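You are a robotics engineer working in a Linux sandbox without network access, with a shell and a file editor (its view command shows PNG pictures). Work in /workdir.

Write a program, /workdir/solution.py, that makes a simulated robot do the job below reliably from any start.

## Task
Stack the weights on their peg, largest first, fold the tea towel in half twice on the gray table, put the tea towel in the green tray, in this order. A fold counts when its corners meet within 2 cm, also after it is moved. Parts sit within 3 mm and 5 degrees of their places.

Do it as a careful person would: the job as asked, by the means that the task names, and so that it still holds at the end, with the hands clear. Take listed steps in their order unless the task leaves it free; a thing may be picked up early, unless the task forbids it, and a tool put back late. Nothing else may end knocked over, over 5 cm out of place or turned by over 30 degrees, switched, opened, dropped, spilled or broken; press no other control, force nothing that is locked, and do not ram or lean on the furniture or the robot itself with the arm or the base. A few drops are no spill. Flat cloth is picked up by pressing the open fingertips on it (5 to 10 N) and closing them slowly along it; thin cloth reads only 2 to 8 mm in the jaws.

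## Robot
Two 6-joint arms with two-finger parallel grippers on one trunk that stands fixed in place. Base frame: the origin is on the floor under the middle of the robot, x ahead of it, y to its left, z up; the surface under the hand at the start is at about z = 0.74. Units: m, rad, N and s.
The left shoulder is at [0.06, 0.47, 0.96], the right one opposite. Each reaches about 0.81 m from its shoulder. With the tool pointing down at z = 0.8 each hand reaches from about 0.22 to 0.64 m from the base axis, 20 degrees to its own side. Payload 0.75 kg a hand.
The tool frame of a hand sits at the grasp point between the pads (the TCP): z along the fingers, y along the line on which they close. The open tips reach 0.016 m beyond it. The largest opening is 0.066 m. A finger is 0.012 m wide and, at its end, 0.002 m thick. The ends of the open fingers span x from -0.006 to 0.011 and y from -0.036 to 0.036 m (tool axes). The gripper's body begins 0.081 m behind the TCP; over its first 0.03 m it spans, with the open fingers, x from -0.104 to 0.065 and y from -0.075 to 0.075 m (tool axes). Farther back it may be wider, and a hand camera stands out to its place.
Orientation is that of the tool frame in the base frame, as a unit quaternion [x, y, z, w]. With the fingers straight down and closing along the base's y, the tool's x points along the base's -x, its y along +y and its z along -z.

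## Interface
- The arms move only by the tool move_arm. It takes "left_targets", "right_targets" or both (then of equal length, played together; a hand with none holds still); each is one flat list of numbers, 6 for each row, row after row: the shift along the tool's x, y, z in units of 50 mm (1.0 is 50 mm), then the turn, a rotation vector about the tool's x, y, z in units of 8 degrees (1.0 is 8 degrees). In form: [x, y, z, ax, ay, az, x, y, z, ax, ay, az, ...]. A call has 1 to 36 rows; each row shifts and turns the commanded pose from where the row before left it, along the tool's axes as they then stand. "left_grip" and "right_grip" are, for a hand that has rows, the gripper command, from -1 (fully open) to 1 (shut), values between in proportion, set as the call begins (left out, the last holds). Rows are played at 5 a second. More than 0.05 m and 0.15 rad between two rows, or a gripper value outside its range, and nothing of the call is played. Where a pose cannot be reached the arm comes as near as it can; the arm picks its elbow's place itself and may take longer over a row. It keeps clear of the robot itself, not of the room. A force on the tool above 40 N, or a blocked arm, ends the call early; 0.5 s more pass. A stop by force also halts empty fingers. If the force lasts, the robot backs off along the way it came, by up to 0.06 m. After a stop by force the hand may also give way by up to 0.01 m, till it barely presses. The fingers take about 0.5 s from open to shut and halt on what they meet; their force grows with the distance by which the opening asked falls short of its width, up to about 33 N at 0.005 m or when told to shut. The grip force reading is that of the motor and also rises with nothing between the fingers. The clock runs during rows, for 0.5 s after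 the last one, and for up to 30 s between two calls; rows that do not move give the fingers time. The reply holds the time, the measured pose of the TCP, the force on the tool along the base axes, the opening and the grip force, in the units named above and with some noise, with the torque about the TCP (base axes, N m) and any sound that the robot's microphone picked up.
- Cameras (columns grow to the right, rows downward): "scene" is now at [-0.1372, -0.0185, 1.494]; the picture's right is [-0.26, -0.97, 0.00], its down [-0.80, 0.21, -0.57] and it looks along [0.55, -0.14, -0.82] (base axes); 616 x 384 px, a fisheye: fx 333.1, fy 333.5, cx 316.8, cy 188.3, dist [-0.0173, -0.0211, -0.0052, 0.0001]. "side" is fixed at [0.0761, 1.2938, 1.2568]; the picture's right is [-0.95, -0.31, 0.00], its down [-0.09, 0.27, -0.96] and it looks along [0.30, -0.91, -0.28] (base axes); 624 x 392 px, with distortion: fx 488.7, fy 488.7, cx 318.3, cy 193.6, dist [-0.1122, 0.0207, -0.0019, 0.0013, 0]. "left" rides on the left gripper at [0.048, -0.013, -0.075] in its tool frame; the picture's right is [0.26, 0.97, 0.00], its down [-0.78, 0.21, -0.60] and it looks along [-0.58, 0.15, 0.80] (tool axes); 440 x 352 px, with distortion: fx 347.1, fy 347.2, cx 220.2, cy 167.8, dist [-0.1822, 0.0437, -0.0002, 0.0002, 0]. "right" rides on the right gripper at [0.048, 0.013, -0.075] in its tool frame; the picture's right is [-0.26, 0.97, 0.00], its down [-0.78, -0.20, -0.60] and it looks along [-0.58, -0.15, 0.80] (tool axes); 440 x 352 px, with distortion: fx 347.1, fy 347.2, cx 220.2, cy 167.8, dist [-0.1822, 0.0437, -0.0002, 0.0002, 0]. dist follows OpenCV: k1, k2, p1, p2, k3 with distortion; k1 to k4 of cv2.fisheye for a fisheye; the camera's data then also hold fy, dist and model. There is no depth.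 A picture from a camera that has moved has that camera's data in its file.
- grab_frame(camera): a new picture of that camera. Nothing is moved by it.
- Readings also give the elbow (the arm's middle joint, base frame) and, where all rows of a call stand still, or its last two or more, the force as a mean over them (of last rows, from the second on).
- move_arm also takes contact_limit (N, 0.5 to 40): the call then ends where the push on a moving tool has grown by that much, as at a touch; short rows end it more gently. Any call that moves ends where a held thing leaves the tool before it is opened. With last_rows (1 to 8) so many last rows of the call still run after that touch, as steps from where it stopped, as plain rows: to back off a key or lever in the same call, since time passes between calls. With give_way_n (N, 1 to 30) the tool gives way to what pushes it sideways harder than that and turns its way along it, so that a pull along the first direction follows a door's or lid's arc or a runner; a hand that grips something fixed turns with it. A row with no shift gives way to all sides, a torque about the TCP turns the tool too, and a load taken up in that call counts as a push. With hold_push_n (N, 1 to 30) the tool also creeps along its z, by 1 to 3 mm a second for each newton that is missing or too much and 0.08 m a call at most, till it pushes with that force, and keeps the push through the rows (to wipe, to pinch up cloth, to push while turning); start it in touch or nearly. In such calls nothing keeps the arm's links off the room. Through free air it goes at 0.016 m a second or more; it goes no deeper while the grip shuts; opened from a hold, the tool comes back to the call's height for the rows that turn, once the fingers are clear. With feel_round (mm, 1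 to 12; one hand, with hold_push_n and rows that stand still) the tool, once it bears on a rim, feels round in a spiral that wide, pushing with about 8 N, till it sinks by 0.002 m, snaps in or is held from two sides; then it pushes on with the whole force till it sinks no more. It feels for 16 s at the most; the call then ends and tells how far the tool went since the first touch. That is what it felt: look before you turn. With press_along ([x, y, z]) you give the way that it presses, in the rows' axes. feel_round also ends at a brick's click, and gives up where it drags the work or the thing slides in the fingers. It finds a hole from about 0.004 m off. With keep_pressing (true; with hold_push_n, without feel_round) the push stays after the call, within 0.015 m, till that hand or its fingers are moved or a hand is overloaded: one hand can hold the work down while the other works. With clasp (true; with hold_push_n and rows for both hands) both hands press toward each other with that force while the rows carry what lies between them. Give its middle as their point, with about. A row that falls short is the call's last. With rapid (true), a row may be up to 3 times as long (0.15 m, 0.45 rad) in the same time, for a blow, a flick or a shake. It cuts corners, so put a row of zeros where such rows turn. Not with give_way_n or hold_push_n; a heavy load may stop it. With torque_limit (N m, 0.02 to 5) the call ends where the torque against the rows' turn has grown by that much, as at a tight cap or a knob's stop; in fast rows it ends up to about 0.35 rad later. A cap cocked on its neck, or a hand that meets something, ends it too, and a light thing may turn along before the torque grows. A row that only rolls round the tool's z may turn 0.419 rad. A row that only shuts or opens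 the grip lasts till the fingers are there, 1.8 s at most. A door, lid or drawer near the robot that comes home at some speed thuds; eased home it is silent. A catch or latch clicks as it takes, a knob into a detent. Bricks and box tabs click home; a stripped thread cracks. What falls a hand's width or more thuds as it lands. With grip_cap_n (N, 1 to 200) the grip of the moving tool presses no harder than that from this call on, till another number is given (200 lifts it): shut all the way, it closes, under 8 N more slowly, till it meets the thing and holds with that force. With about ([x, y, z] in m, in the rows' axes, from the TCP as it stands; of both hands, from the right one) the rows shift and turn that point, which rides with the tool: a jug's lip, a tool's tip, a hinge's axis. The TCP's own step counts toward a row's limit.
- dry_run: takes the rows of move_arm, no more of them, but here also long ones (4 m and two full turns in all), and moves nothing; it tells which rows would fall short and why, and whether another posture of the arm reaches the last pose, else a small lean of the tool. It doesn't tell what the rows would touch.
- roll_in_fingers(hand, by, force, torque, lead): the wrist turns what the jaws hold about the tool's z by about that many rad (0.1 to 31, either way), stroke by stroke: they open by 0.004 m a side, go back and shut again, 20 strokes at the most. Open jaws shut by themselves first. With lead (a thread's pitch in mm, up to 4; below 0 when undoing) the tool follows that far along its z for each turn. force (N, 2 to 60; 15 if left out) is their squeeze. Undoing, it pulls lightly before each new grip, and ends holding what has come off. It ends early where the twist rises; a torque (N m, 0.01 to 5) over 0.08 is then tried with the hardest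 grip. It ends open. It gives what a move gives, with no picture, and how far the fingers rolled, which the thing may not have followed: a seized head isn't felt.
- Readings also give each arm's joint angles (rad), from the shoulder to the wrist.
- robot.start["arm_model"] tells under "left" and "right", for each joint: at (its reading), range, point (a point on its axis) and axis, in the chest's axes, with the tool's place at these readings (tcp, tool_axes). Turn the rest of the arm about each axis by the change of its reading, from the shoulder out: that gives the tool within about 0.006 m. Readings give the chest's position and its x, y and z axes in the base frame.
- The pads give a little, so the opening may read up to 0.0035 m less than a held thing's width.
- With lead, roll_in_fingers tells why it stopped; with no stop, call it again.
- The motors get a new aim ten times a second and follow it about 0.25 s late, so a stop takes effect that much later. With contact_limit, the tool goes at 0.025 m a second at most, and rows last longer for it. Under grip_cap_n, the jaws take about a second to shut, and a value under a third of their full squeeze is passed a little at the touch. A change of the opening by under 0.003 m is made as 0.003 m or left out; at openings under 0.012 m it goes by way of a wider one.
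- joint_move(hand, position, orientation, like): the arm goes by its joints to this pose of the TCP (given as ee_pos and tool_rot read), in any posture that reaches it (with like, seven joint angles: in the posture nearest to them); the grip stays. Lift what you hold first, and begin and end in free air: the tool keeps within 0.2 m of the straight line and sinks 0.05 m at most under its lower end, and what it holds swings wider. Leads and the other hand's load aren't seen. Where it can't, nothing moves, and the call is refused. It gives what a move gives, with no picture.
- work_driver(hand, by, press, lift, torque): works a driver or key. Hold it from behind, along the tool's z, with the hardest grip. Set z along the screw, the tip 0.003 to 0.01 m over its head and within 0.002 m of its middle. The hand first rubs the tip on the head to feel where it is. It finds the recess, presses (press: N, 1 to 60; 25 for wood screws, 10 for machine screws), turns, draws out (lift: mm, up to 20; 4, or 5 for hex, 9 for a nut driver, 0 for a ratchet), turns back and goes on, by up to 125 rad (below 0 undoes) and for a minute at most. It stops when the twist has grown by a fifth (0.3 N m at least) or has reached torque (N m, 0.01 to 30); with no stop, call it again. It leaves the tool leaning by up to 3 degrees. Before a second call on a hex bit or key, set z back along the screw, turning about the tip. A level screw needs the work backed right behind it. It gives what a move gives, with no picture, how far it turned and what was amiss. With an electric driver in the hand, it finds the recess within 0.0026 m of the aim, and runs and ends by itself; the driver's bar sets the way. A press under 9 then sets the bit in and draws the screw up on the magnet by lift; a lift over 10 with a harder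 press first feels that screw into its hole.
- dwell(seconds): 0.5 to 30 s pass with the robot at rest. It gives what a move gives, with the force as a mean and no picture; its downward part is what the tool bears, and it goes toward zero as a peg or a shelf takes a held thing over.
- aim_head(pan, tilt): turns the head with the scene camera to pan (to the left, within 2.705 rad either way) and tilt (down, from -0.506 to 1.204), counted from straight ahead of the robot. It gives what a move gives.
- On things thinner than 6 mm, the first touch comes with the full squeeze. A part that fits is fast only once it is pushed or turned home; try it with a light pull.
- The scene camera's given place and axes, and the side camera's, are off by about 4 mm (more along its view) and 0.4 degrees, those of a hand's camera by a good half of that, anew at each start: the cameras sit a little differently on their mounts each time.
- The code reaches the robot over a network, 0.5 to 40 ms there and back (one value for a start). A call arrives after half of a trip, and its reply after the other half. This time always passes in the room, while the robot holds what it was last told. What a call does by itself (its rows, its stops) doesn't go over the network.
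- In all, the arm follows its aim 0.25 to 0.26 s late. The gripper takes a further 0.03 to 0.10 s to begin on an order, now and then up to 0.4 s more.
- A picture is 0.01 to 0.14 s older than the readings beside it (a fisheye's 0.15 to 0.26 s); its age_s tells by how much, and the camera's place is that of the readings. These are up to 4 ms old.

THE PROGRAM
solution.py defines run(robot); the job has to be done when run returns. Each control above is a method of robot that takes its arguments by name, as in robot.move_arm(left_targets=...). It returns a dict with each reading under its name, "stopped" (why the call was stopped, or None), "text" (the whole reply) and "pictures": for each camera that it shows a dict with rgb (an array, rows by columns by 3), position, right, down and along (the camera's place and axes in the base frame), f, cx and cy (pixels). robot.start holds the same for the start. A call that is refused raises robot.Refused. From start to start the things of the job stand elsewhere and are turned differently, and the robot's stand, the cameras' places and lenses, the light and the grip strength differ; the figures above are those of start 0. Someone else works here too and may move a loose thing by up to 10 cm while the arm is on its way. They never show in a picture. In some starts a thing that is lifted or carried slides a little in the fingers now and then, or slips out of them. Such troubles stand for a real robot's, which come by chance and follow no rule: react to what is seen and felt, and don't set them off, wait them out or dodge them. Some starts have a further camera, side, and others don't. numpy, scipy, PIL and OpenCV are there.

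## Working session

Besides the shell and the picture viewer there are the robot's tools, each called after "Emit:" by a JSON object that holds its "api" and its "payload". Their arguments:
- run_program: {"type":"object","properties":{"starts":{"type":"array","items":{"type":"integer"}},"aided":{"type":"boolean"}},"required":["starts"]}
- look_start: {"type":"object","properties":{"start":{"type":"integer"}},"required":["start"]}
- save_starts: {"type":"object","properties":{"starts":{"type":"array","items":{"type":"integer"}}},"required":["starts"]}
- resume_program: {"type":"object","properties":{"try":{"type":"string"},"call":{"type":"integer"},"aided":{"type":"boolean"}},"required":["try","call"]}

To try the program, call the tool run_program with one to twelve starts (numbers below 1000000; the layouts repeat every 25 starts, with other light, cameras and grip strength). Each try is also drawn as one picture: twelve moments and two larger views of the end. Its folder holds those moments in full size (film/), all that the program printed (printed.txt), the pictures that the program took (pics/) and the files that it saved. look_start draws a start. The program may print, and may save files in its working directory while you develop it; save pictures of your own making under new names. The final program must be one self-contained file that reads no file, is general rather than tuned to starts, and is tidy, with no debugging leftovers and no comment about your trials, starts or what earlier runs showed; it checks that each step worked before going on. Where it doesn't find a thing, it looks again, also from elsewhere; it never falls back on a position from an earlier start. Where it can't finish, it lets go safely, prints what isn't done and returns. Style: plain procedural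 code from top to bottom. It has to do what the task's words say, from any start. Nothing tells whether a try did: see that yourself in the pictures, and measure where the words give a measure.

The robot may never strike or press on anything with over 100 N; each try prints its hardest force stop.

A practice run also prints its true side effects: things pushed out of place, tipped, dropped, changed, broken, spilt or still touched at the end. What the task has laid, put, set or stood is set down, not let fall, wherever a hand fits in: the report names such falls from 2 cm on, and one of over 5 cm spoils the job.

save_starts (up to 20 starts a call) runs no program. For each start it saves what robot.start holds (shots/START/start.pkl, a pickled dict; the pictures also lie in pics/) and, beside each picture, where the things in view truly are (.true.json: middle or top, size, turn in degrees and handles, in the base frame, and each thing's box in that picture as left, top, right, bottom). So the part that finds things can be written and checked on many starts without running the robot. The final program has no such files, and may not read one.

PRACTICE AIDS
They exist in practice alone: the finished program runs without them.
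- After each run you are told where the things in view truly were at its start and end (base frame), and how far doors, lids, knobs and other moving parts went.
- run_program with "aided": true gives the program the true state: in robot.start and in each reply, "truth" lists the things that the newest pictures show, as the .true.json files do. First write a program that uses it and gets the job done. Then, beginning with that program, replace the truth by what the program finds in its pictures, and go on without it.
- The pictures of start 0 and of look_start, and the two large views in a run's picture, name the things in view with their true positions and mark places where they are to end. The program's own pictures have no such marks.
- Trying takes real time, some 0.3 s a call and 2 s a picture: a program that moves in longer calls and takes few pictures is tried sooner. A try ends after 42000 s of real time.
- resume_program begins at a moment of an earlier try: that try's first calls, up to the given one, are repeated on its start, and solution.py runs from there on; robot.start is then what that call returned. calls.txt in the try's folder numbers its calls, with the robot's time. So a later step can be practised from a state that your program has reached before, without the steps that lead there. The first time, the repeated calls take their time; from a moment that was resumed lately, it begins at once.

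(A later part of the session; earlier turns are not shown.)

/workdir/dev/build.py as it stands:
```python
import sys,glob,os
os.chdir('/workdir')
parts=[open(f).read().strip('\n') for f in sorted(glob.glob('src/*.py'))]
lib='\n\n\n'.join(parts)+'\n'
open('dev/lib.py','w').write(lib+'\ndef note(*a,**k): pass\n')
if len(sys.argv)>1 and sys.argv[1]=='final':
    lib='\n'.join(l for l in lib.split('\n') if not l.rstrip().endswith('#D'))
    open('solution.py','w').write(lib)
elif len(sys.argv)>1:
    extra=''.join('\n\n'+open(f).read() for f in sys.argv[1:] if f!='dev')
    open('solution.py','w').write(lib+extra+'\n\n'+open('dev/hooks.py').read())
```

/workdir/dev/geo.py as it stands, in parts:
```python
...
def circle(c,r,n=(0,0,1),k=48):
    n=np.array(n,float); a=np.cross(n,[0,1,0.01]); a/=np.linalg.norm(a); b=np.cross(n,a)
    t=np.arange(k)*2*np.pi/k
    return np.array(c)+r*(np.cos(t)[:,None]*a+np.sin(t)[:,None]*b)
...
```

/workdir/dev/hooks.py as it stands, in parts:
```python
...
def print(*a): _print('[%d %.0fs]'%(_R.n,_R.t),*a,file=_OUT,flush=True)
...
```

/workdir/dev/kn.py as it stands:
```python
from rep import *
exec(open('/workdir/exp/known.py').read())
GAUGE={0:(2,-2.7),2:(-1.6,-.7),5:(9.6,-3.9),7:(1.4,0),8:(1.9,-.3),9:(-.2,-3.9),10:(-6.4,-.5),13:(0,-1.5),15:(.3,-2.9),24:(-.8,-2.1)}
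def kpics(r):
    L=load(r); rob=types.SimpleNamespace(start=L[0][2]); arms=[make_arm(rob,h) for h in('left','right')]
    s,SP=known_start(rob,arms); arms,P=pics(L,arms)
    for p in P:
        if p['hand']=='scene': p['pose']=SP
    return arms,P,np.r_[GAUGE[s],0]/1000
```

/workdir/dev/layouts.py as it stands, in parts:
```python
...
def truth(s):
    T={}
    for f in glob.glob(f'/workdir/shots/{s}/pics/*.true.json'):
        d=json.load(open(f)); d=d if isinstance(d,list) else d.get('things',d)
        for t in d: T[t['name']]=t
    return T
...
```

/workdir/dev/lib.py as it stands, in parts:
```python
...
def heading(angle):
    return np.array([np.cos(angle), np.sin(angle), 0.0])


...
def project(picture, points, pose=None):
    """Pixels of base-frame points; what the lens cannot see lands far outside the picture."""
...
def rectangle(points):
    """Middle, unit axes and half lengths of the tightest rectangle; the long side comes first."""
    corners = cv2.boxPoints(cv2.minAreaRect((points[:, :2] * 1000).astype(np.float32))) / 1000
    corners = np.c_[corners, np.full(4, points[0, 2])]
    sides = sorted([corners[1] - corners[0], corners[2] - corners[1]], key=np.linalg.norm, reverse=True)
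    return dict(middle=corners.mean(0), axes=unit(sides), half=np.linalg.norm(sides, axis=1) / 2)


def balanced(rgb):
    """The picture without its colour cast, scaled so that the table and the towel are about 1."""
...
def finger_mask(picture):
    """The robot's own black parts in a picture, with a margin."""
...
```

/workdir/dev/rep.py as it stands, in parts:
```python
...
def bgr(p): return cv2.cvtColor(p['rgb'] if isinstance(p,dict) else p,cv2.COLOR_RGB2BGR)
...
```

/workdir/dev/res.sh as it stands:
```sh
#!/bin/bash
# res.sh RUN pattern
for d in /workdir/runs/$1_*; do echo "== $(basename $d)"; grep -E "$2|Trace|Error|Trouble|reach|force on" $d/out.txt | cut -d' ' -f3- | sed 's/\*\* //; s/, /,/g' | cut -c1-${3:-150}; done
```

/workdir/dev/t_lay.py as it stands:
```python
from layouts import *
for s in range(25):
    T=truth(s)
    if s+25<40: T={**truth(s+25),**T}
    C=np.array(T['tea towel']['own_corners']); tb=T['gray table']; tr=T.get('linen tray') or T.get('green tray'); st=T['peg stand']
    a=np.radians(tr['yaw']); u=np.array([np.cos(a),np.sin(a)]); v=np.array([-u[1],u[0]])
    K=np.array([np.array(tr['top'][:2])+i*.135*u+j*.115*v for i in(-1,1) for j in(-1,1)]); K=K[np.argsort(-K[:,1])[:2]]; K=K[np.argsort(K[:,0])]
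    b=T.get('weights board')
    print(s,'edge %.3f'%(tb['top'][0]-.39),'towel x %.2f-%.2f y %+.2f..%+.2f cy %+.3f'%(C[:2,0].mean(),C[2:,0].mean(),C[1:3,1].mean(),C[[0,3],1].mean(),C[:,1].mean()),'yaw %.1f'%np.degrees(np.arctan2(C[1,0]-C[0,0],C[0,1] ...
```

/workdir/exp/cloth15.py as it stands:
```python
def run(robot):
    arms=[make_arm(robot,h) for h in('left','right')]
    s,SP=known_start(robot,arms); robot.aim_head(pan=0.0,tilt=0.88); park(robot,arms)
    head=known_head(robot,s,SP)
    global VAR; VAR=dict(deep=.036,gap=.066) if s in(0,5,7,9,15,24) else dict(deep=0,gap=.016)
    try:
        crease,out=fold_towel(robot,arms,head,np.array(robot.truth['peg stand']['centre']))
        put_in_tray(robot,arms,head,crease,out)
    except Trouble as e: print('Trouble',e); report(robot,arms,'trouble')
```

```bash
cd /workdir; dev/res.sh 025 '\*\* (fold1|r-shut|fold2|t-shut|tray)|room' 130
```

```text
== 025_start0
fold1 pairs [[-10,15,11],[-2,14,1]] e [9,440,9] spread 454 at [270,274] 0.768 0.51 [1.9,2.2] 
r-shut pairs [[-10,13,4],[-3,17,11]] e [11,437,2] spread 452 at [271,268] 0.882 0.36 [2.6,2.2] 
fold2 pairs [[-8,14,1],[12,-8,-2]] e [0,-5,-3] spread 20 at [247,27] 0.77 0.26 [65.9,65.9] 
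room 0.20686432797343077
t-shut pairs [[-9,14,1],[12,-7,-2]] e [1,-6,-3] spread 20 at [246,29] 0.783 0.24 [2.2] 
tray pairs [[-8,14,1],[13,-2,-2]] e [9,4,-3] spread 20 at [437,-322] 0.773 0.26 [65.9] 
== 025_start10
fold1 pairs [[-9,10,0],[-5,12,1]] e [18,439,-1] spread 450 at [330,238] 0.773 0.49 [2.0,2.2] 
r-shut pairs [[-8,12,0],[0,12,2]] e [21,441,-5] spread 453 at [337,230] 0.891 0.36 [2.3,2.3] 
fold2 pairs [[-8,12,1],[9,-4,-2]] e [5,-1,-4] spread 17 at [322,-39] 0.769 0.26 [65.5,66.1] 
room 1.0
t-shut pairs [[-8,11,1],[9,-4,-2]] e [5,-1,-4] spread 16 at [321,-34] 0.785 0.26 [3.1] 
tray pairs [[-7,13,1],[11,0,-2]] e [9,2,-3] spread 19 at [573,-308] 0.77 0.27 [65.9] 
== 025_start13
fold1 pairs [[-4,16,0],[-5,10,1]] e [11,438,9] spread 451 at [322,223] 0.773 0.49 [2.1,1.8] 
r-shut pairs [[-5,15,0],[-2,14,2]] e [13,438,5] spread 452 at [324,220] 0.881 0.33 [1.8,2.1] 
fold2 pairs [[-3,13,0],[8,-6,-2]] e [4,0,-5] spread 15 at [318,-44] 0.77 0.26 [65.8,66.0] 
room 0.15704948936212168
t-shut pairs [[-2,13,0],[8,-6,-2]] e [4,-1,-5] spread 15 at [317,-42] 0.797 0.25 [3.1] 
tray pairs [[-6,13,0],[8,3,-2]] e [4,4,-5] spread 14 at [393,-466] 0.769 0.27 [66.0] 
== 025_start15
fold1 pairs [[4,12,-1],[-4,13,1]] e [12,436,24] spread 449 at [277,274] 0.782 0.5 [2.1,2.1] 
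r-shut pairs [[3,11,8],[3,15,2]] e [18,424,23] spread 438 at [280,256] 0.886 0.36 [2.1,2.3] 
fold2 pairs [[2,13,0],[9,-10,-2]] e [-6,4,-5] spread 18 at [251,34] 0.769 0.26 [66.0,65.8] 
room 0.06542337394778916
t-shut pairs [[2,14,0],[9,-10,-2]] e [-5,4,-5] spread 18 at [249,49] 0.77 0.26 [0.0] 
Trouble could not grasp the folded towel
== 025_start2
fold1 pairs [[-3,12,0],[-3,13,1]] e [4,442,-1] spread 455 at [318,234] 0.77 0.5 [1.9,2.2] 
r-shut pairs [[-3,13,0],[0,14,3]] e [9,440,-6] spread 454 at [324,226] 0.888 0.34 [1.9,2.2] 
fold2 pairs [[-3,13,0],[8,-2,-2]] e [3,2,-5] spread 13 at [310,-46] 0.766 0.27 [65.9,65.9] 
room 1.0
t-shut pairs [[-3,12,0],[8,-1,-2]] e [3,1,-5] spread 12 at [308,-35] 0.781 0.26 [3.2] 
tray pairs [[-6,10,1],[10,-1,-2]] e [8,6,-3] spread 17 at [594,-304] 0.771 0.26 [65.9] 
== 025_start24
fold1 pairs [[-1,11,-5],[-4,12,1]] e [-1,438,13] spread 449 at [312,228] 0.77 0.5 [2.0,2.0] 
r-shut pairs [[1,11,-3],[-1,14,4]] e [10,438,-1] spread 450 at [320,224] 0.886 0.36 [2.5,2.2] 
fold2 pairs [[0,13,0],[6,-8,-2]] e [-2,-6,-5] spread 17 at [306,-48] 0.774 0.27 [66.0,66.0] 
room 0.1561008207253362
t-shut pairs [[0,13,0],[6,-8,-2]] e [-1,-5,-5] spread 17 at [305,-44] 0.784 0.25 [2.0] 
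tray pairs [[-1,14,0],[8,3,-2]] e [2,11,-5] spread 21 at [470,-448] 0.772 0.27 [66.0] 
== 025_start5
fold1 pairs [[-7,15,0],[-3,14,1]] e [30,440,-1] spread 455 at [330,238] 0.777 0.51 [2.0,2.0] 
r-shut pairs [[-6,14,-2],[6,15,2]] e [33,436,-10] spread 452 at [331,230] 0.873 0.37 [2.0,2.2] 
fold2 pairs [[-5,13,0],[9,-2,-3]] e [-8,-4,-5] spread 16 at [294,-28] 0.768 0.26 [66.0,65.5] 
room 1.0
t-shut pairs [[-5,13,0],[9,-3,-3]] e [-7,-4,-5] spread 15 at [294,-20] 0.784 0.25 [2.5] 
tray pairs [[-7,10,1],[9,3,-3]] e [-2,2,-4] spread 12 at [508,-403] 0.773 0.26 [66.0] 
== 025_start7
fold1 pairs [[-7,14,0],[-4,12,1]] e [12,441,-1] spread 454 at [270,311] 0.77 0.52 [1.9,1.9] 
r-shut pairs [[-6,13,0],[-1,15,8]] e [27,439,-16] spread 454 at [278,304] 0.881 0.36 [2.2,2.5] 
fold2 pairs [[-7,12,1],[12,-6,-2]] e [-1,-6,-3] spread 18 at [248,4] 0.768 0.27 [66.0,65.7] 
room 0.07576607043837838
t-shut pairs [[-7,12,1],[12,-4,-3]] e [-1,-4,-4] spread 16 at [246,10] 0.788 0.25 [2.5] 
tray pairs [[-1,16,0],[11,0,-3]] e [-1,0,-5] spread 16 at [432,-199] 0.774 0.25 [66.0] 
== 025_start8
fold1 pairs [[-9,13,0],[-6,13,1]] e [1,441,-1] spread 454 at [266,272] 0.768 0.51 [2.1,2.1] 
r-shut pairs [[-9,13,0],[-9,14,5]] e [2,440,-8] spread 453 at [270,266] 0.882 0.34 [2.1,2.1] 
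fold2 pairs [[-8,12,0],[8,0,-3]] e [-7,-3,-6] spread 16 at [249,-5] 0.779 0.27 [66.0,66.0] 
room 1.0
t-shut pairs [[-8,12,0],[8,-1,-3]] e [-7,-4,-6] spread 16 at [248,-4] 0.787 0.25 [3.0] 
tray pairs [[-13,11,0],[6,1,-2]] e [-6,7,-6] spread 20 at [490,-322] 0.773 0.26 [66.0] 
== 025_start9
fold1 pairs [[-10,14,-5],[-5,12,1]] e [21,439,7] spread 452 at [281,277] 0.77 0.5 [2.0,2.0] 
r-shut pairs [[-9,14,-1],[1,14,3]] e [24,436,-1] spread 450 at [284,269] 0.885 0.36 [2.0,2.4] 
fold2 pairs [[-10,13,1],[9,-6,-1]] e [2,-2,-4] spread 17 at [262,-4] 0.77 0.26 [65.6,66.0] 
room 1.0
t-shut pairs [[-11,13,1],[8,-6,-1]] e [2,-2,-4] spread 17 at [262,-2] 0.783 0.24 [2.4] 
tray pairs [[-14,8,0],[6,4,-1]] e [1,8,-5] spread 16 at [487,-340] 0.772 0.26 [66.0] 
```

```bash
cd /workdir; cat dev/cfit.py dev/layouts.py dev/t_cal.py; cd dev; python3 t_lay.py
```

```text
from geo import *
from scipy.optimize import least_squares
def lab(p):
    L=cv2.cvtColor(cv2.GaussianBlur(p['rgb'].astype(np.float32)/255,(0,0),0.7),cv2.COLOR_RGB2Lab)
    dark=((L[...,0]<22)&(np.hypot(L[...,1],L[...,2])<7)).astype(np.uint8)
    dark=cv2.morphologyEx(dark,cv2.MORPH_OPEN,np.ones((3,3)))
    n,l,st,_=cv2.connectedComponentsWithStats(dark)
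    m=np.isin(l,[i for i in range(1,n) if st[i,4]>3000])
    return L*np.float32([0.7,1,1]),cv2.dilate(m.astype(np.uint8),np.ones((9,9)))>0
def arcs(c,n,eye,r,z,a0,a1,k):
    u=eye-c; u=u-n*(u@n); u/=np.linalg.norm(u); v=np.cross(n,u)
    t=np.radians(np.linspace(a0,a1,k))[:,None]
    return c+n*z+r*(np.cos(t)*u+np.sin(t)*v), -np.sin(t)*u+np.cos(t)*v
def sides(c,n,eye,r,z0,z1,k):
    u=eye-c; u=u-n*(u@n); d=np.linalg.norm(u); u/=d; v=np.cross(n,u)
    co=min(r/d,.99); si=np.sqrt(1-co*co); z=np.linspace(z0,z1,k)[:,None]
    P=np.vstack([c+n*z+r*(co*u+s*si*v) for s in(-1,1)])
    return P,np.tile(n,(2*k,1))
def search(L,mask,px,nr,W):
    s=np.arange(-W-1,W+1.01,0.5)
    g=(px[:,None]+nr[:,None]*s[None,:,None]).astype(np.float32)
    tg=(nr[:,::-1]*[1,-1]).astype(np.float32)[:,None]
    pr=sum(cv2.remap(L,(g+tg*k)[...,0],(g+tg*k)[...,1],cv2.INTER_LINEAR,borderMode=cv2.BORDER_REPLICATE) for k in(-1,0,1))/3
    d=np.linalg.norm(pr[:,2:]-pr[:,:-2],axis=2); s=s[1:-1]
    pk=(d[:,1:-1]>=d[:,2:])&(d[:,1:-1]>d[:,:-2])
    sc=np.where(pk,np.sqrt(d[:,1:-1])*np.exp(-0.5*(s[1:-1]/W)**2),0)
    i=sc.argmax(1)+1; k=np.arange(len(px))
    a,b,c=d[k,i-1],d[k,i],d[k,i+1]
    off=s[i]+0.25*(a-c)/np.minimum(a-2*b+c,-1e-6)
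    q=px+nr*off[:,None]
    h,w=mask.shape
    ok=(sc.max(1)>0)&(b>1.0)&(q[:,0]>2)&(q[:,0]<w-3)&(q[:,1]>2)&(q[:,1]<h-3)
    ok[ok]&=~mask[q[ok,1].astype(int),q[ok,0].astype(int)]
    return q,ok
import json,glob,numpy as np
def truth(s):
    T={}
    for f in glob.glob(f'/workdir/shots/{s}/pics/*.true.json'):
        d=json.load(open(f)); d=d if isinstance(d,list) else d.get('things',d)
        for t in d: T[t['name']]=t
    return T
if __name__=='__main__':
    T=truth(0)
    for k,v in T.items(): print(k,{a:b for a,b in v.items() if a!='box'})
import sys,time; sys.path.insert(0,'dev')
from rep import *
ims=[];FT=[];ER={}
for s in (0,2,5,7,8,9,10,13,15,24):
    L=load(f'007_start{s}'); arms,P=pics(L); P=P[:23]
    C=np.array(P[0]['T']['tea towel']['corners']); lo,hi=C.min(0)-.02,C.max(0)+.02
    t=time.time(); mis=fit_errors(arms,P,find_flat_towel(P[0])); print(s,round(time.time()-t),'misfit',mis[0].round(2),mis[1:].max().round(2),'scene',(gap(P[0]['pose'],reported_pose(P[0]))*1000).round(0),'tray',((find_tray(P[0])['middle']-P[0]['T']['linen tray']['top'])*1000).round(1)[:2],'towel',((find_flat_towel(P[0])['middle']-C.mean(0))*1000).round(1)[:2])
    E=np.concatenate([a['errors'] for a in arms]); ER[s]=(E,P[0]['pose'])
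    for a in arms:
        e=a['errors']
        G=np.array([gap(p['pose'],expected_pose(p,arms,E)) for p in P if p['hand']==a['hand']])
        D=np.array([(true_pose(a,p['q'])-forward(a,p['q'])[0])[:3,3] for p in P if p['hand']==a['hand']])
        print('  ',np.degrees(e[:6]).round(1),(e[6:9]*1e3).round(1),np.degrees(e[9:]).round(2),'rms %.2f %.2f'%(G[:,:3].std()*1e3,np.degrees(G[:,3:].std())),(D.mean(0)*1e3).round(1)); FT.append(e[6:9])
print(np.mean(FT,0),np.std(FT,0),np.mean(FT[::2],0))
pickle.dump(ER,open('dev/cal007.pkl','wb'))
0 edge 0.242 towel x 0.32-0.64 y -0.23..+0.21 cy -0.013 yaw 0.1 stand [0.59 0.28] 0 tray [ 0.49 -0.43] -11 [[0.4, -0.28], [0.63, -0.32]] board [0.44 0.34]
1 edge 0.242 towel x 0.31-0.63 y -0.17..+0.27 cy +0.050 yaw 0.3 stand [0.58 0.3 ] 0 tray [ 0.49 -0.33] -7 [[0.39, -0.19], [0.62, -0.21]] board [0.45 0.4 ]
2 edge 0.292 towel x 0.40-0.71 y -0.24..+0.21 cy -0.015 yaw 0.1 stand [0.67 0.37] 11 tray [ 0.64 -0.42] -9 [[0.55, -0.27], [0.78, -0.31]] board [0.5  0.34]
3 edge 0.242 towel x 0.28-0.60 y -0.22..+0.22 cy -0.002 yaw 1.9 stand [0.63 0.34] 13 tray [ 0.57 -0.41] 12 [[0.43, -0.3], [0.65, -0.25]] board [0.47 0.34]
4 edge 0.242 towel x 0.32-0.64 y -0.29..+0.16 cy -0.065 yaw 0.6 stand [0.6  0.24] 0 tray [ 0.56 -0.48] 7 [[0.43, -0.36], [0.66, -0.33]] board [0.47 0.28]
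5 edge 0.292 towel x 0.36-0.68 y -0.27..+0.17 cy -0.050 yaw 0.3 stand [0.64 0.27] 0 tray [ 0.6  -0.49] 6 [[0.47, -0.37], [0.7, -0.34]] board None
6 edge 0.242 towel x 0.31-0.63 y -0.17..+0.27 cy +0.051 yaw 0.4 stand [0.62 0.31] 10 tray [ 0.58 -0.36] -18 [[0.51, -0.19], [0.73, -0.26]] board [0.44 0.39]
7 edge 0.242 towel x 0.31-0.63 y -0.12..+0.32 cy +0.101 yaw 0.3 stand [0.61 0.4 ] 11 tray [ 0.49 -0.31] -19 [[0.43, -0.14], [0.65, -0.22]] board [0.45 0.44]
8 edge 0.242 towel x 0.31-0.63 y -0.17..+0.27 cy +0.050 yaw 0.3 stand [0.6  0.28] 8 tray [ 0.59 -0.37] 22 [[0.44, -0.29], [0.65, -0.21]] board [0.45 0.4 ]
9 edge 0.242 towel x 0.32-0.63 y -0.23..+0.21 cy -0.010 yaw 1.2 stand [0.32 0.41] 0 tray [ 0.59 -0.41] 24 [[0.43, -0.33], [0.64, -0.24]] board [0.45 0.34]
10 edge 0.242 towel x 0.31-0.63 y -0.22..+0.22 cy +0.000 yaw 0.3 stand [0.62 0.24] 10 tray [ 0.61 -0.43] -12 [[0.53, -0.28], [0.75, -0.32]] board [0.45 0.34]
11 edge 0.192 towel x 0.26-0.58 y -0.17..+0.27 cy +0.051 yaw 0.4 stand [0.39 0.31] 0 tray [ 0.44 -0.37] 16 [[0.29, -0.27], [0.51, -0.21]] board [0.4 0.4]
12 edge 0.292 towel x 0.36-0.68 y -0.17..+0.27 cy +0.050 yaw 0.3 stand [0.65 0.34] 11 tray [ 0.62 -0.37] -13 [[0.53, -0.22], [0.76, -0.27]] board [0.48 0.39]
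13 edge 0.192 towel x 0.26-0.58 y -0.32..+0.12 cy -0.099 yaw 0.4 stand [0.38 0.3 ] 0 tray [ 0.48 -0.54] 23 [[0.33, -0.46], [0.54, -0.37]] board [0.41 0.23]
14 edge 0.242 towel x 0.31-0.63 y -0.22..+0.22 cy +0.000 yaw 0.3 stand [0.63 0.26] 12 tray [ 0.61 -0.42] 25 [[0.44, -0.35], [0.65, -0.25]] board [0.47 0.35]
15 edge 0.192 towel x 0.26-0.58 y -0.22..+0.22 cy +0.000 yaw 0.3 stand [0.54 0.23] 9 tray [ 0.44 -0.4 ] -12 [[0.35, -0.25], [0.58, -0.3]] board [0.42 0.34]
16 edge 0.242 towel x 0.31-0.63 y -0.22..+0.22 cy +0.001 yaw 0.4 stand [0.62 0.34] 12 tray [ 0.6  -0.42] -3 [[0.49, -0.28], [0.72, -0.29]] board [0.45 0.34]
17 edge 0.242 towel x 0.34-0.66 y -0.23..+0.21 cy -0.012 yaw 1.2 stand [0.62 0.41] 10 tray [ 0.53 -0.41] -10 [[0.44, -0.26], [0.67, -0.3]] board [0.45 0.34]
18 edge 0.242 towel x 0.31-0.63 y -0.22..+0.22 cy +0.001 yaw 0.4 stand [0.62 0.4 ] 12 tray [ 0.52 -0.4 ] 4 [[0.4, -0.27], [0.63, -0.26]] board [0.45 0.34]
19 edge 0.242 towel x 0.30-0.61 y -0.19..+0.26 cy +0.035 yaw 0.4 stand [0.6  0.33] 0 tray [ 0.51 -0.34] -2 [[0.4, -0.2], [0.63, -0.2]] board [0.47 0.39]
20 edge 0.242 towel x 0.34-0.66 y -0.22..+0.22 cy -0.001 yaw 1.7 stand [0.61 0.31] 12 tray [ 0.56 -0.44] -6 [[0.46, -0.3], [0.69, -0.32]] board [0.45 0.34]
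21 edge 0.242 towel x 0.31-0.63 y -0.22..+0.22 cy +0.001 yaw 0.4 stand [0.59 0.29] 0 tray [ 0.51 -0.42] -3 [[0.4, -0.28], [0.63, -0.29]] board [0.46 0.34]
22 edge 0.292 towel x 0.36-0.68 y -0.17..+0.27 cy +0.050 yaw 0.3 stand [0.6  0.31] 0 tray [ 0.56 -0.39] -16 [[0.49, -0.23], [0.71, -0.29]] board [0.5 0.4]
23 edge 0.242 towel x 0.31-0.63 y -0.22..+0.22 cy +0.001 yaw 0.4 stand [0.55 0.24] 9 tray [ 0.56 -0.44] 25 [[0.4, -0.36], [0.61, -0.27]] board [0.45 0.34]
24 edge 0.242 towel x 0.31-0.62 y -0.34..+0.11 cy -0.117 yaw 0.1 stand [0.59 0.31] 0 tray [ 0.55 -0.55] 0 [[0.44, -0.42], [0.67, -0.42]] board [0.45 0.24]
```

```bash
cd /workdir/dev; python3 layouts.py | cut -c1-420; cat > t_w.py <<'EOF'
from layouts import *
import cv2
# top-view diagrams of the weights area for all layouts
cols={'blue':(255,80,0),'orange':(0,140,255),'purple':(200,0,160),'yellow':(0,200,220),'red':(0,0,220)}
R={'blue':29,'orange':25.5,'purple':22,'yellow':18.5,'red':15}
ims=[]
for s in range(25):
    T=truth(s); 
    if s+25<40: T={**truth(s+25),**T}
    b=T.get('weights board'); cy=b['centre'][1] if b and 'centre' in b else (b['top'][1] if b else .3)
    S=.75; im=np.full((int(480*S),int(380*S),3),235,np.uint8)
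    def px(p): return (int((190-(p[1]-cy)*1000)*S),int((0.73-p[0])*1000*S))
    if b:
        c=np.array(b.get('centre',b.get('top'))); y=np.radians(b.get('yaw',0)); sz=np.array(b['size'])
        P=[c+np.array([np.cos(y),np.sin(y),0])*a*sz[0]/2+np.array([-np.sin(y),np.cos(y),0])*d*sz[1]/2 for a,d in((1,1),(1,-1),(-1,-1),(-1,1))]
        cv2.fillPoly(im,[np.array([px(p) for p in P])],(170,200,220))
    cv2.polylines(im,[np.array([px(p) for p in T['tea towel']['corners']])],True,(0,150,0),1)
    st=T['peg stand']; cv2.circle(im,px(st['centre']),int(40*S),(40,70,120),-1); cv2.putText(im,str(int(st.get('tilt',0))),px(st['centre']),0,.45,(255,255,255))
    for k in cols:
        w=T.get(k+' pattern weight')
        if w: cv2.circle(im,px(w['centre']),int(R[k]*S),cols[k],-1); t=int(w.get('tilt',0)); t and cv2.putText(im,str(t),px(np.array(w['centre'])+[-.005,.012,0]),0,.45,(0,0,0))
    cv2.putText(im,f'{s} y={cy:.2f}',(3,15),0,.5,(0,0,0)); cv2.rectangle(im,(0,0),(im.shape[1]-1,im.shape[0]-1),(0,0,0))
    ims.append(im)
ims+= [ims[0]*0]*3
cv2.imwrite('../view/a.png',np.vstack([np.hstack(ims[i*7:i*7+7]) for i in range(4)]))
EOF
python3 t_w.py
```

```text
peg stand {'name': 'peg stand', 'centre': [0.592, 0.283, 0.795], 'size': [0.08, 0.08, 0.092], 'yaw': -162.0, 'tilt': 0, 'foot_top_z': [0.749, 0.841]}
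blue pattern weight {'name': 'blue pattern weight', 'centre': [0.38, 0.424, 0.756], 'size': [0.058, 0.055, 0.014], 'yaw': 70.0, 'tilt': 0, 'foot_top_z': [0.749, 0.763]}
orange pattern weight {'name': 'orange pattern weight', 'centre': [0.428, 0.293, 0.756], 'size': [0.051, 0.048, 0.014], 'yaw': 91.0, 'tilt': 0, 'foot_top_z': [0.749, 0.763]}
purple pattern weight {'name': 'purple pattern weight', 'centre': [0.285, 0.287, 0.754], 'size': [0.044, 0.042, 0.014], 'yaw': -162.0, 'tilt': 20, 'foot_top_z': [0.738, 0.769]}
yellow pattern weight {'name': 'yellow pattern weight', 'centre': [0.531, 0.411, 0.756], 'size': [0.037, 0.035, 0.014], 'yaw': -64.0, 'tilt': 0, 'foot_top_z': [0.749, 0.763]}
red pattern weight {'name': 'red pattern weight', 'centre': [0.619, 0.416, 0.747], 'size': [0.03, 0.029, 0.014], 'yaw': -62.0, 'tilt': 0, 'foot_top_z': [0.74, 0.754]}
tea towel {'name': 'tea towel', 'centre': [0.482, -0.017, 0.741], 'corners': [[0.321, 0.213, 0.741], [0.322, -0.23, 0.741], [0.637, -0.24, 0.742], [0.637, 0.203, 0.741]], 'top_z': 0.743, 'own_corners': [[0.321, 0.213, 0.741], [0.322, -0.23, 0.741], [0.637, -0.24, 0.742], [0.637, 0.203, 0.741]], 'lies_open': 1.0}
gray table {'name': 'gray table', 'top': [0.632, -0.18, 0.74], 'size': [1.26, 0.78], 'yaw': 90.0}
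linen tray {'name': 'linen tray', 'top': [0.487, -0.432, 0.744], 'size': [0.264, 0.224], 'yaw': -101.0}
weights board {'name': 'weights board', 'centre': [0.442, 0.338, 0.744], 'size': [0.19, 0.3, 0.009], 'yaw': 91.0, 'tilt': 0, 'foot_top_z': [0.74, 0.749]}
```

View /workdir/view/a.png

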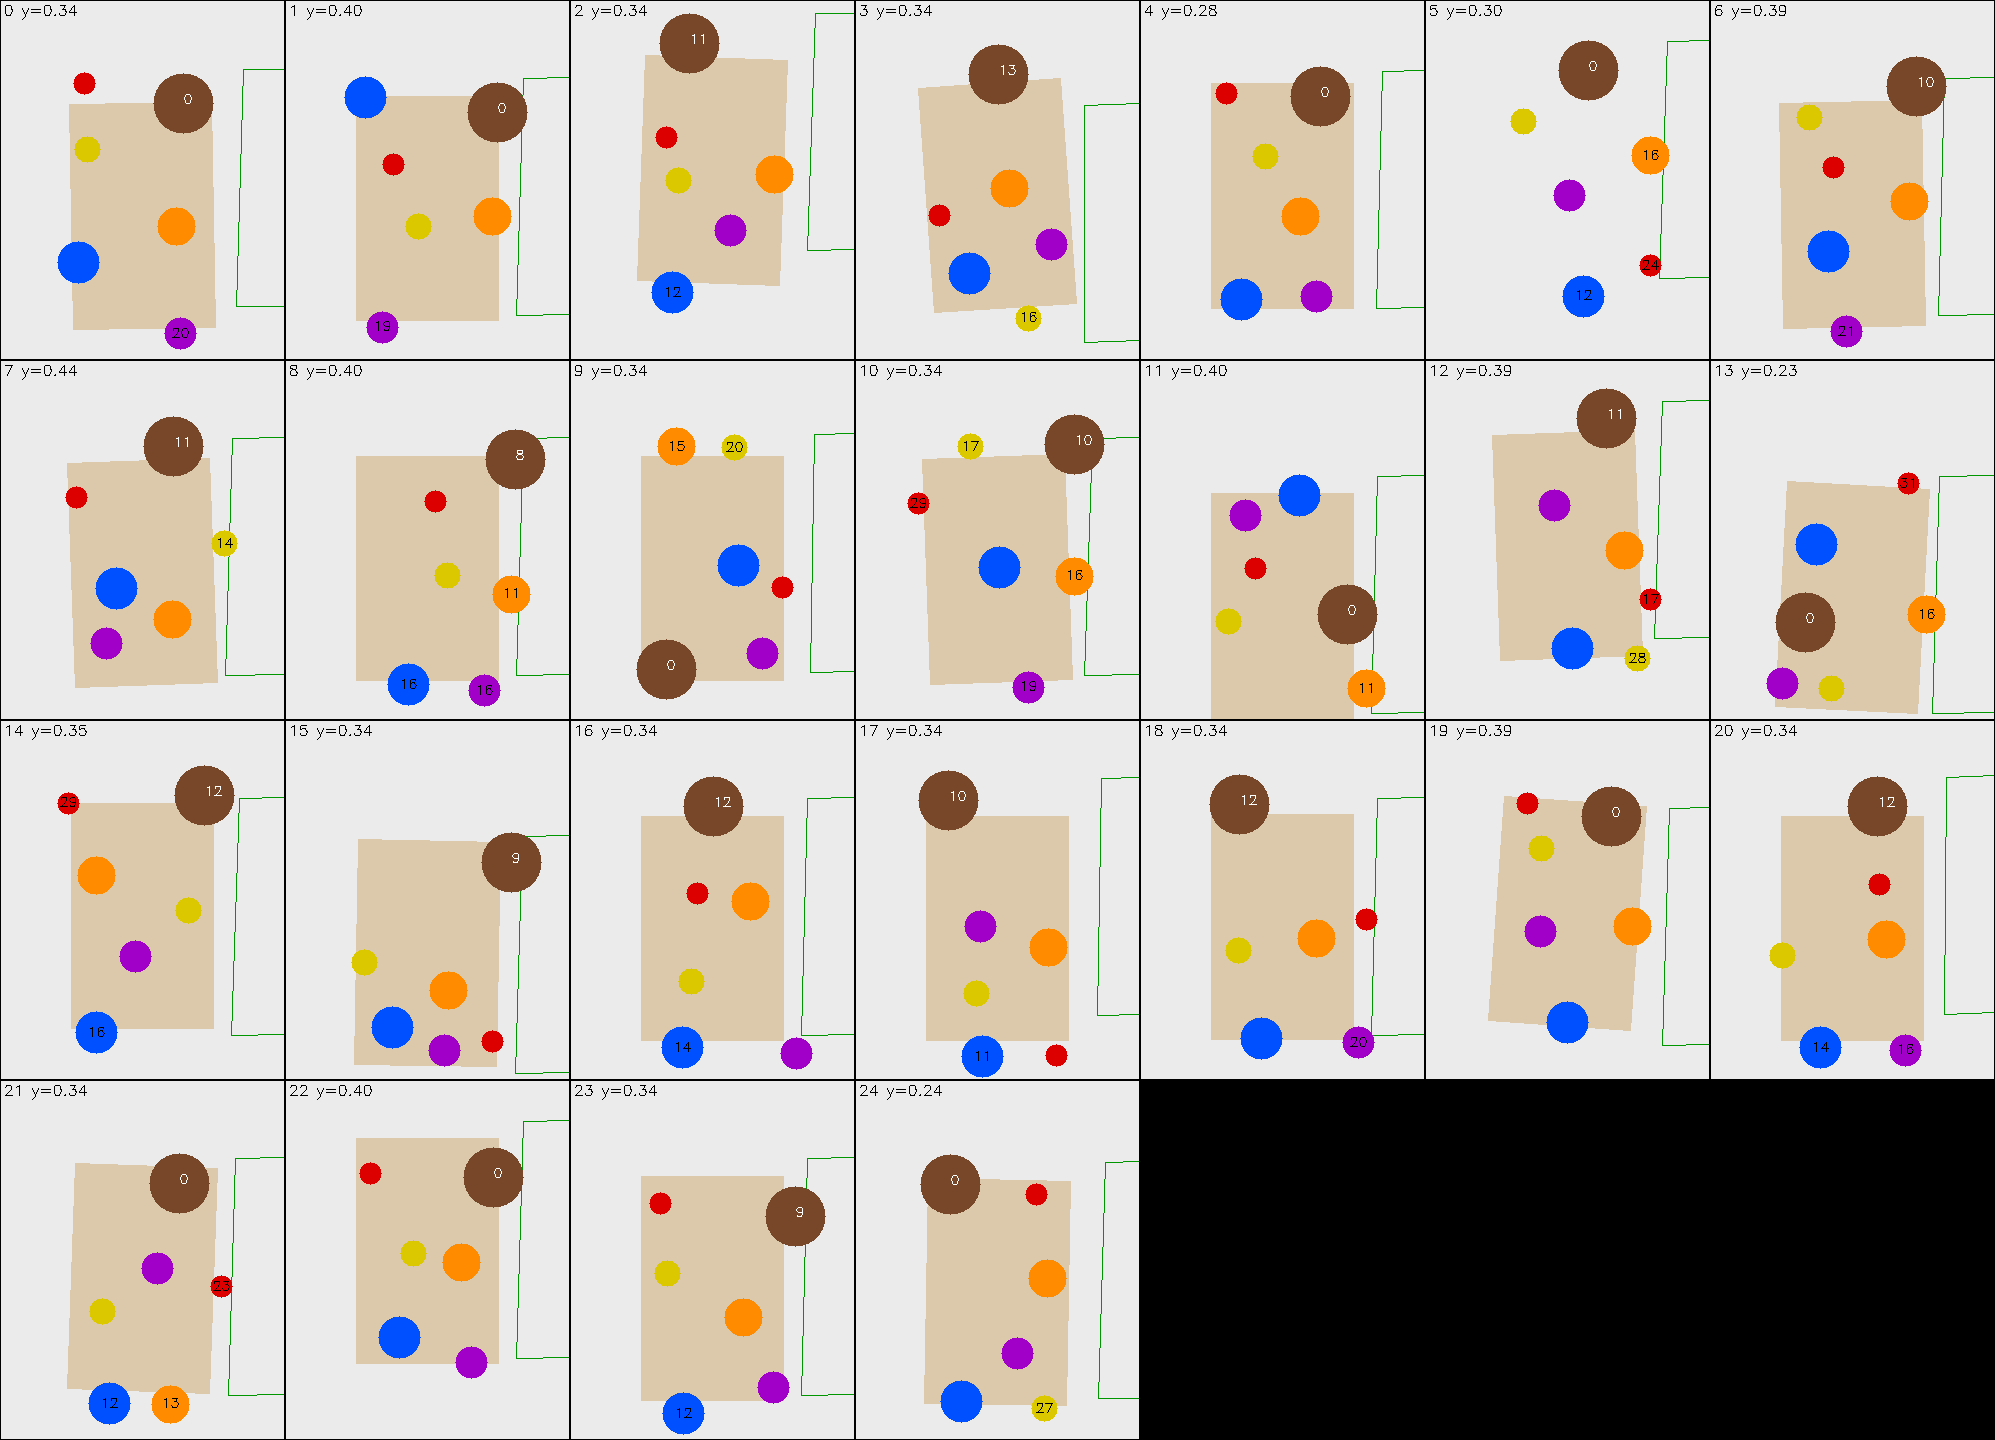

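```bash
cd /workdir/dev; cat > t_w2.py <<'EOF'
from kn import *
rows=[]
for s in (0,7,10,13):
    arms,P,G=kpics(f'007_start{s}'); W=P[23:]
    print(s,len(W),[p['hand'] for p in W][:14])
    rows.append(np.hstack([bgr(p) for p in (W[0],W[1],W[2],W[8])]))
cv2.imwrite('../view/a.png',np.vstack(rows))
EOF
python3 t_w2.py; cat ../exp/cal2.py
```

```text
0 12 ['left', 'left', 'left', 'left', 'left', 'left', 'left', 'left', 'left', 'left', 'left', 'left']
7 12 ['left', 'left', 'left', 'left', 'left', 'left', 'left', 'left', 'left', 'left', 'left', 'left']
10 12 ['left', 'left', 'left', 'left', 'left', 'left', 'left', 'left', 'left', 'left', 'left', 'left']
13 12 ['left', 'left', 'left', 'left', 'left', 'left', 'left', 'left', 'left', 'left', 'left', 'left']
def run(robot):
    arms=[make_arm(robot,h) for h in('left','right')]
    park(robot,arms)
    robot.aim_head(pan=0.0,tilt=0.88); robot.dwell(seconds=0.5)
    towel=find_flat_towel(scene_picture(robot)); print(towel)
    calibration_tour(robot,arms,towel)
    park(robot,arms[1:]); a=arms[0]
    for k,t in robot.truth.copy().items():
        if 'pattern' in k or 'stand' in k:
            c=np.array(t['centre']); y=bearing(c-a['shoulder'])
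            for back,h,dy in((.07,.145,.5),(.03,.135,-.3)):
                g=drawn_in(a,frame(np.r_[c[:2],TABLE_Z+h]-heading(y+dy)*back*(1.6 if 'stand' in k else 1),attitude(y+dy)))
                go(robot,a,g,rest=2); e0=(a['pose']-g)[:3,3]*1000; n=robot.n
                if dy<0: settle(robot,[(a,g)])
                print(e0.round(1),robot.n-n,((a['pose']-g)[:3,3]*1000).round(1),(a['trim']*1000).round(0))
                hand_picture(robot,a)
```

View /workdir/view/a.png

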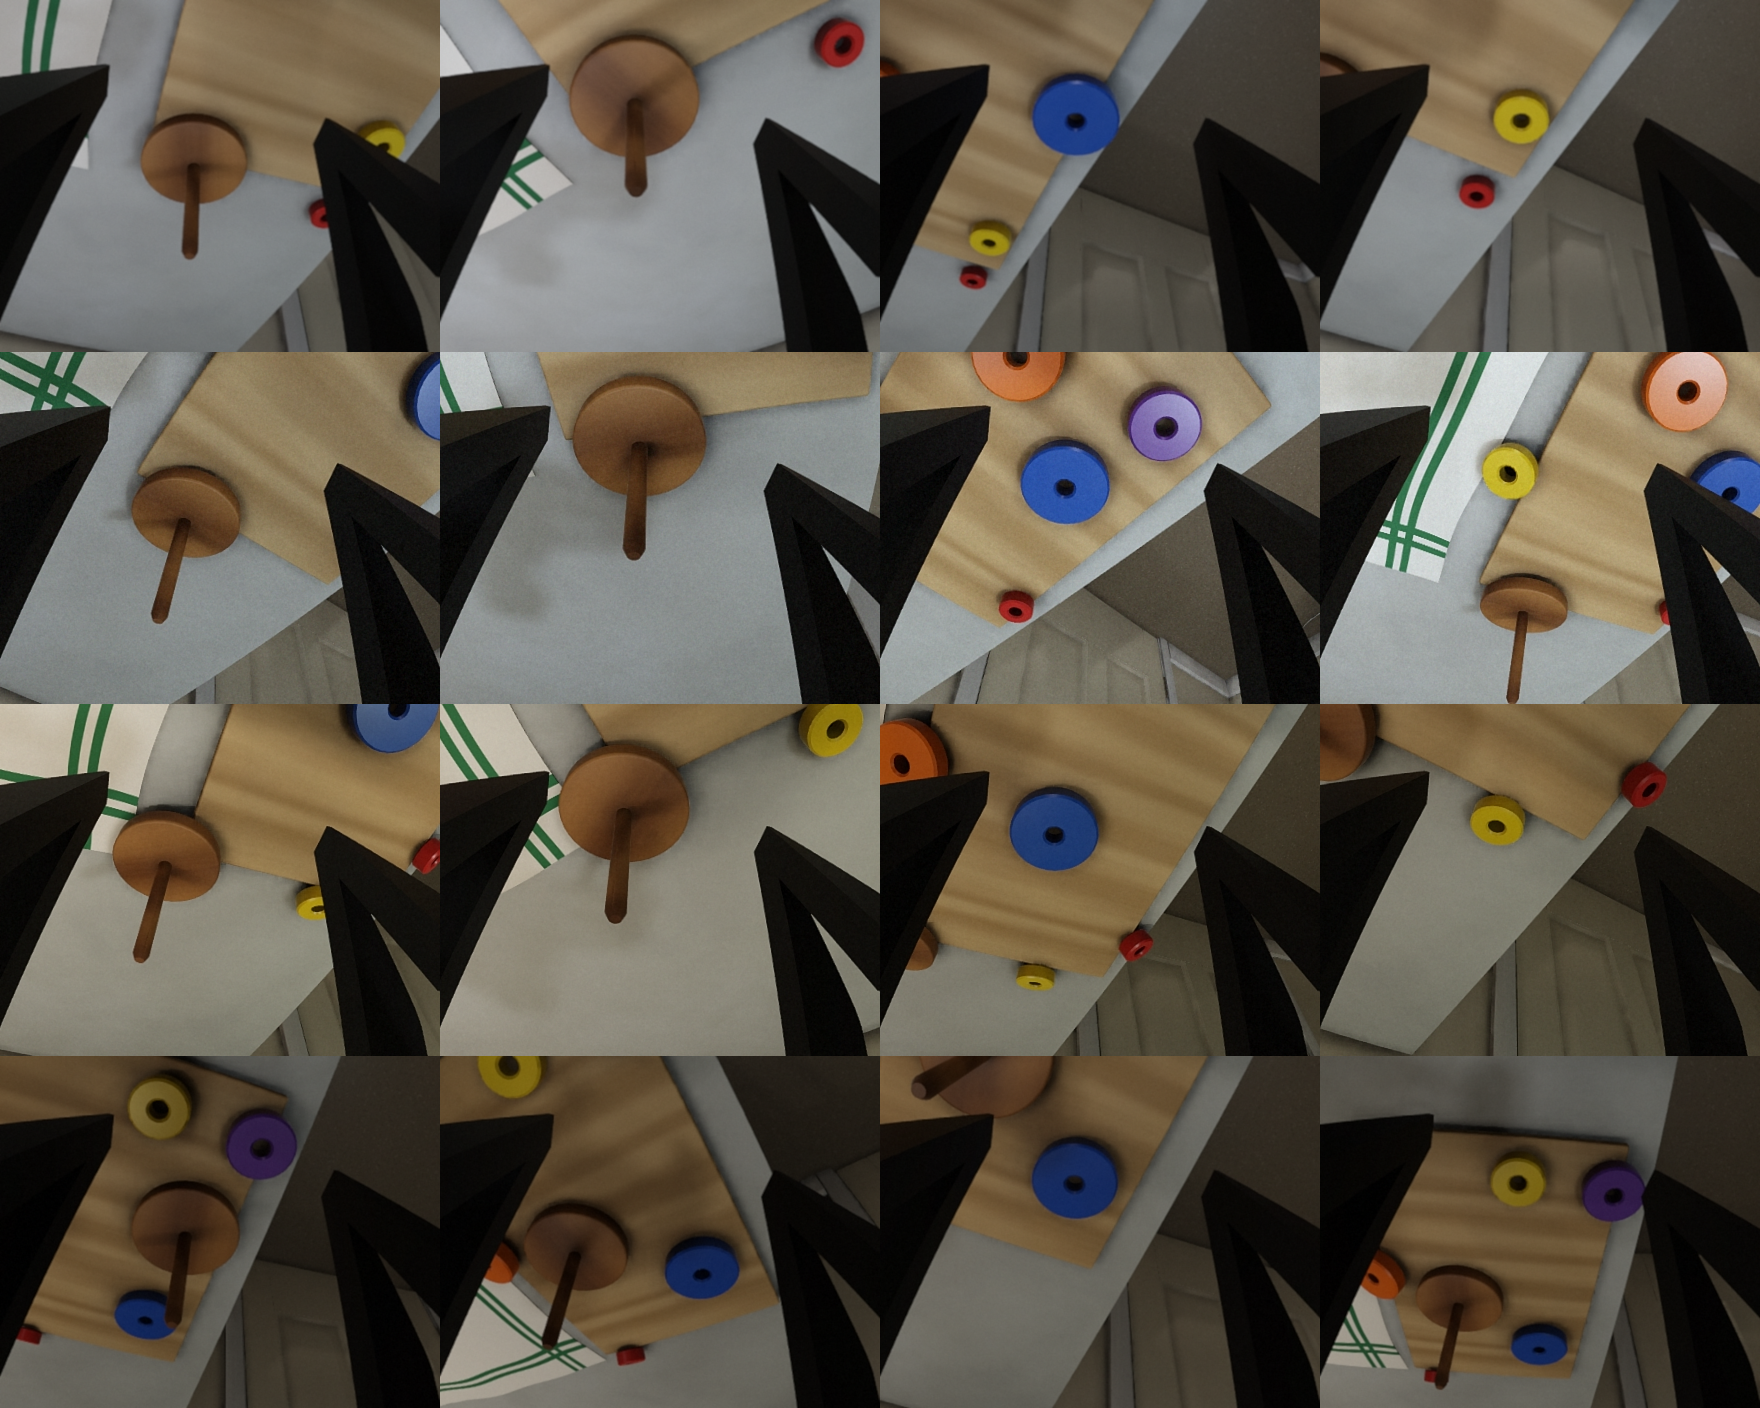

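```bash
cd /workdir/dev; cat > t_col.py <<'EOF'
from kn import *
N=['blue','orange','purple','yellow','red']; R=dict(zip(N,[.029,.0255,.022,.0185,.015]))
def white(rgb):
    return (rgb.astype(np.float32)[100,200]+1e-9)/(balanced(rgb)[100,200]+1e-9)
def hsv(c):
    c=np.float32(c); h=cv2.cvtColor(c[None,None],cv2.COLOR_RGB2HSV)[0,0,0]; return (h+60)%360-60,np.ptp(c),c.max()
D={}
for s in (0,2,5,7,8,9,10,13,15,24):
    arms,P,G=kpics(f'007_start{s}')
    w=np.array([white(p['rgb']) for p in P if p['hand']=='left']); w0=np.median(w[:11],0)
    print(s,w0.round(),'tour G',w[:11,1].min().round(),w[:11,1].max().round(),'wts G',w[11:,1].min().round(),w[11:,1].max().round(),'R/B tour %.2f±%.2f wts %.2f±%.2f'%((w[:11,0]/w[:11,2]).mean(),(w[:11,0]/w[:11,2]).std(),(w[11:,0]/w[11:,2]).mean(),(w[11:,0]/w[11:,2]).std()))
    for p in P[:1]+P[23:]:
        im=balanced(p['rgb']) if p['hand']=='scene' else (p['rgb']/w0).astype(np.float32); fm=finger_mask(p)
        for k,t in p['T'].items():
            n=k.split()[0]
            if n in R: r=(R[n]+.007)/2; c=np.array(t['centre'])+[0,0,.007]
            elif n=='peg': r=.027; c=np.array(t['centre'])-[0,0,.036]
            elif n=='weights': r=.05; c=np.array(t['centre'])+[0,0,.005]
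            else: continue
            px=project(p,c+G+r*np.array([heading(a) for a in np.arange(0,6.28,.3)])).round().astype(int)
            ok=(px>=0).all(1)&(px<im.shape[1::-1]).all(1)
            if ok.mean()<.9 or fm[px[ok,1],px[ok,0]].mean()>.1: continue
            D.setdefault((p['hand'],n),[]).append(hsv(np.median(im[px[ok,1],px[ok,0]],0)))
for k in sorted(D):
    a=np.array(D[k]); q=np.percentile(np.c_[a,a[:,1]/a[:,2]],[0,10,50,90,100],axis=0)
    print(k,len(a),'hue',q[:,0].round(),'chroma',q[:,1].round(2),'sat',q[:,3].round(2))
EOF
python3 build.py; python3 t_col.py
```

```text
0 [186. 185. 186.] tour G 165.0 208.0 wts G 125.0 194.0 R/B tour 1.00±0.01 wts 0.97±0.02
2 [172. 163. 150.] tour G 139.0 184.0 wts G 133.0 192.0 R/B tour 1.14±0.02 wts 1.11±0.02
5 [180. 169. 153.] tour G 150.0 197.0 wts G 119.0 219.0 R/B tour 1.18±0.02 wts 1.18±0.01
7 [188. 193. 192.] tour G 167.0 224.0 wts G 139.0 187.0 R/B tour 0.99±0.02 wts 0.97±0.02
8 [185. 179. 164.] tour G 152.0 188.0 wts G 131.0 191.0 R/B tour 1.13±0.01 wts 1.11±0.02
9 [188. 185. 173.] tour G 166.0 210.0 wts G 137.0 196.0 R/B tour 1.08±0.01 wts 1.07±0.01
10 [191. 182. 164.] tour G 159.0 222.0 wts G 121.0 183.0 R/B tour 1.15±0.03 wts 1.15±0.03
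13 [147. 139. 127.] tour G 129.0 161.0 wts G 92.0 164.0 R/B tour 1.16±0.01 wts 10.98±32.65
15 [200. 201. 188.] tour G 192.0 224.0 wts G 144.0 229.0 R/B tour 1.06±0.01 wts 1.04±0.01
24 [162. 162. 157.] tour G 137.0 176.0 wts G 99.0 175.0 R/B tour 1.03±0.01 wts 0.99±0.03
('left', 'blue') 40 hue [221. 221. 222. 225. 228.] chroma [0.37 0.43 0.56 0.65 0.67] sat [0.5  0.53 0.75 0.81 0.83]
('left', 'orange') 50 hue [18. 22. 25. 26. 27.] chroma [0.42 0.62 0.79 0.88 1.  ] sat [0.38 0.66 0.85 0.9  0.91]
('left', 'peg') 58 hue [24. 25. 28. 30. 32.] chroma [0.22 0.28 0.37 0.41 0.44] sat [0.45 0.55 0.6  0.63 0.66]
('left', 'purple') 32 hue [259. 260. 263. 266. 269.] chroma [0.22 0.28 0.35 0.39 0.49] sat [0.26 0.36 0.56 0.65 0.68]
('left', 'red') 65 hue [-2.  0.  2.  3.  7.] chroma [0.29 0.41 0.54 0.67 0.73] sat [0.36 0.63 0.77 0.83 0.86]
('left', 'weights') 30 hue [21. 31. 35. 37. 38.] chroma [0.23 0.27 0.31 0.35 0.39] sat [0.33 0.37 0.42 0.46 0.51]
('left', 'yellow') 48 hue [47. 49. 52. 53. 59.] chroma [0.26 0.45 0.73 0.84 0.95] sat [0.29 0.61 0.83 0.9  0.92]
('scene', 'blue') 10 hue [220. 220. 221. 223. 224.] chroma [0.39 0.48 0.64 0.68 0.68] sat [0.36 0.44 0.74 0.78 0.8 ]
('scene', 'orange') 10 hue [21. 24. 25. 27. 27.] chroma [0.74 0.81 0.86 0.9  0.92] sat [0.72 0.73 0.79 0.84 0.87]
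('scene', 'peg') 10 hue [26. 26. 28. 31. 33.] chroma [0.3  0.34 0.39 0.43 0.44] sat [0.5  0.53 0.57 0.63 0.63]
('scene', 'purple') 10 hue [254. 254. 266. 269. 269.] chroma [0.25 0.26 0.39 0.43 0.44] sat [0.24 0.27 0.55 0.61 0.64]
('scene', 'red') 10 hue [1. 1. 3. 6. 7.] chroma [0.37 0.42 0.53 0.58 0.61] sat [0.6  0.63 0.72 0.75 0.8 ]
('scene', 'weights') 9 hue [31. 32. 34. 36. 37.] chroma [0.31 0.34 0.36 0.38 0.39] sat [0.35 0.37 0.4  0.44 0.46]
('scene', 'yellow') 10 hue [47. 49. 50. 53. 54.] chroma [0.42 0.59 0.71 0.75 0.81] sat [0.45 0.61 0.76 0.79 0.79]
```

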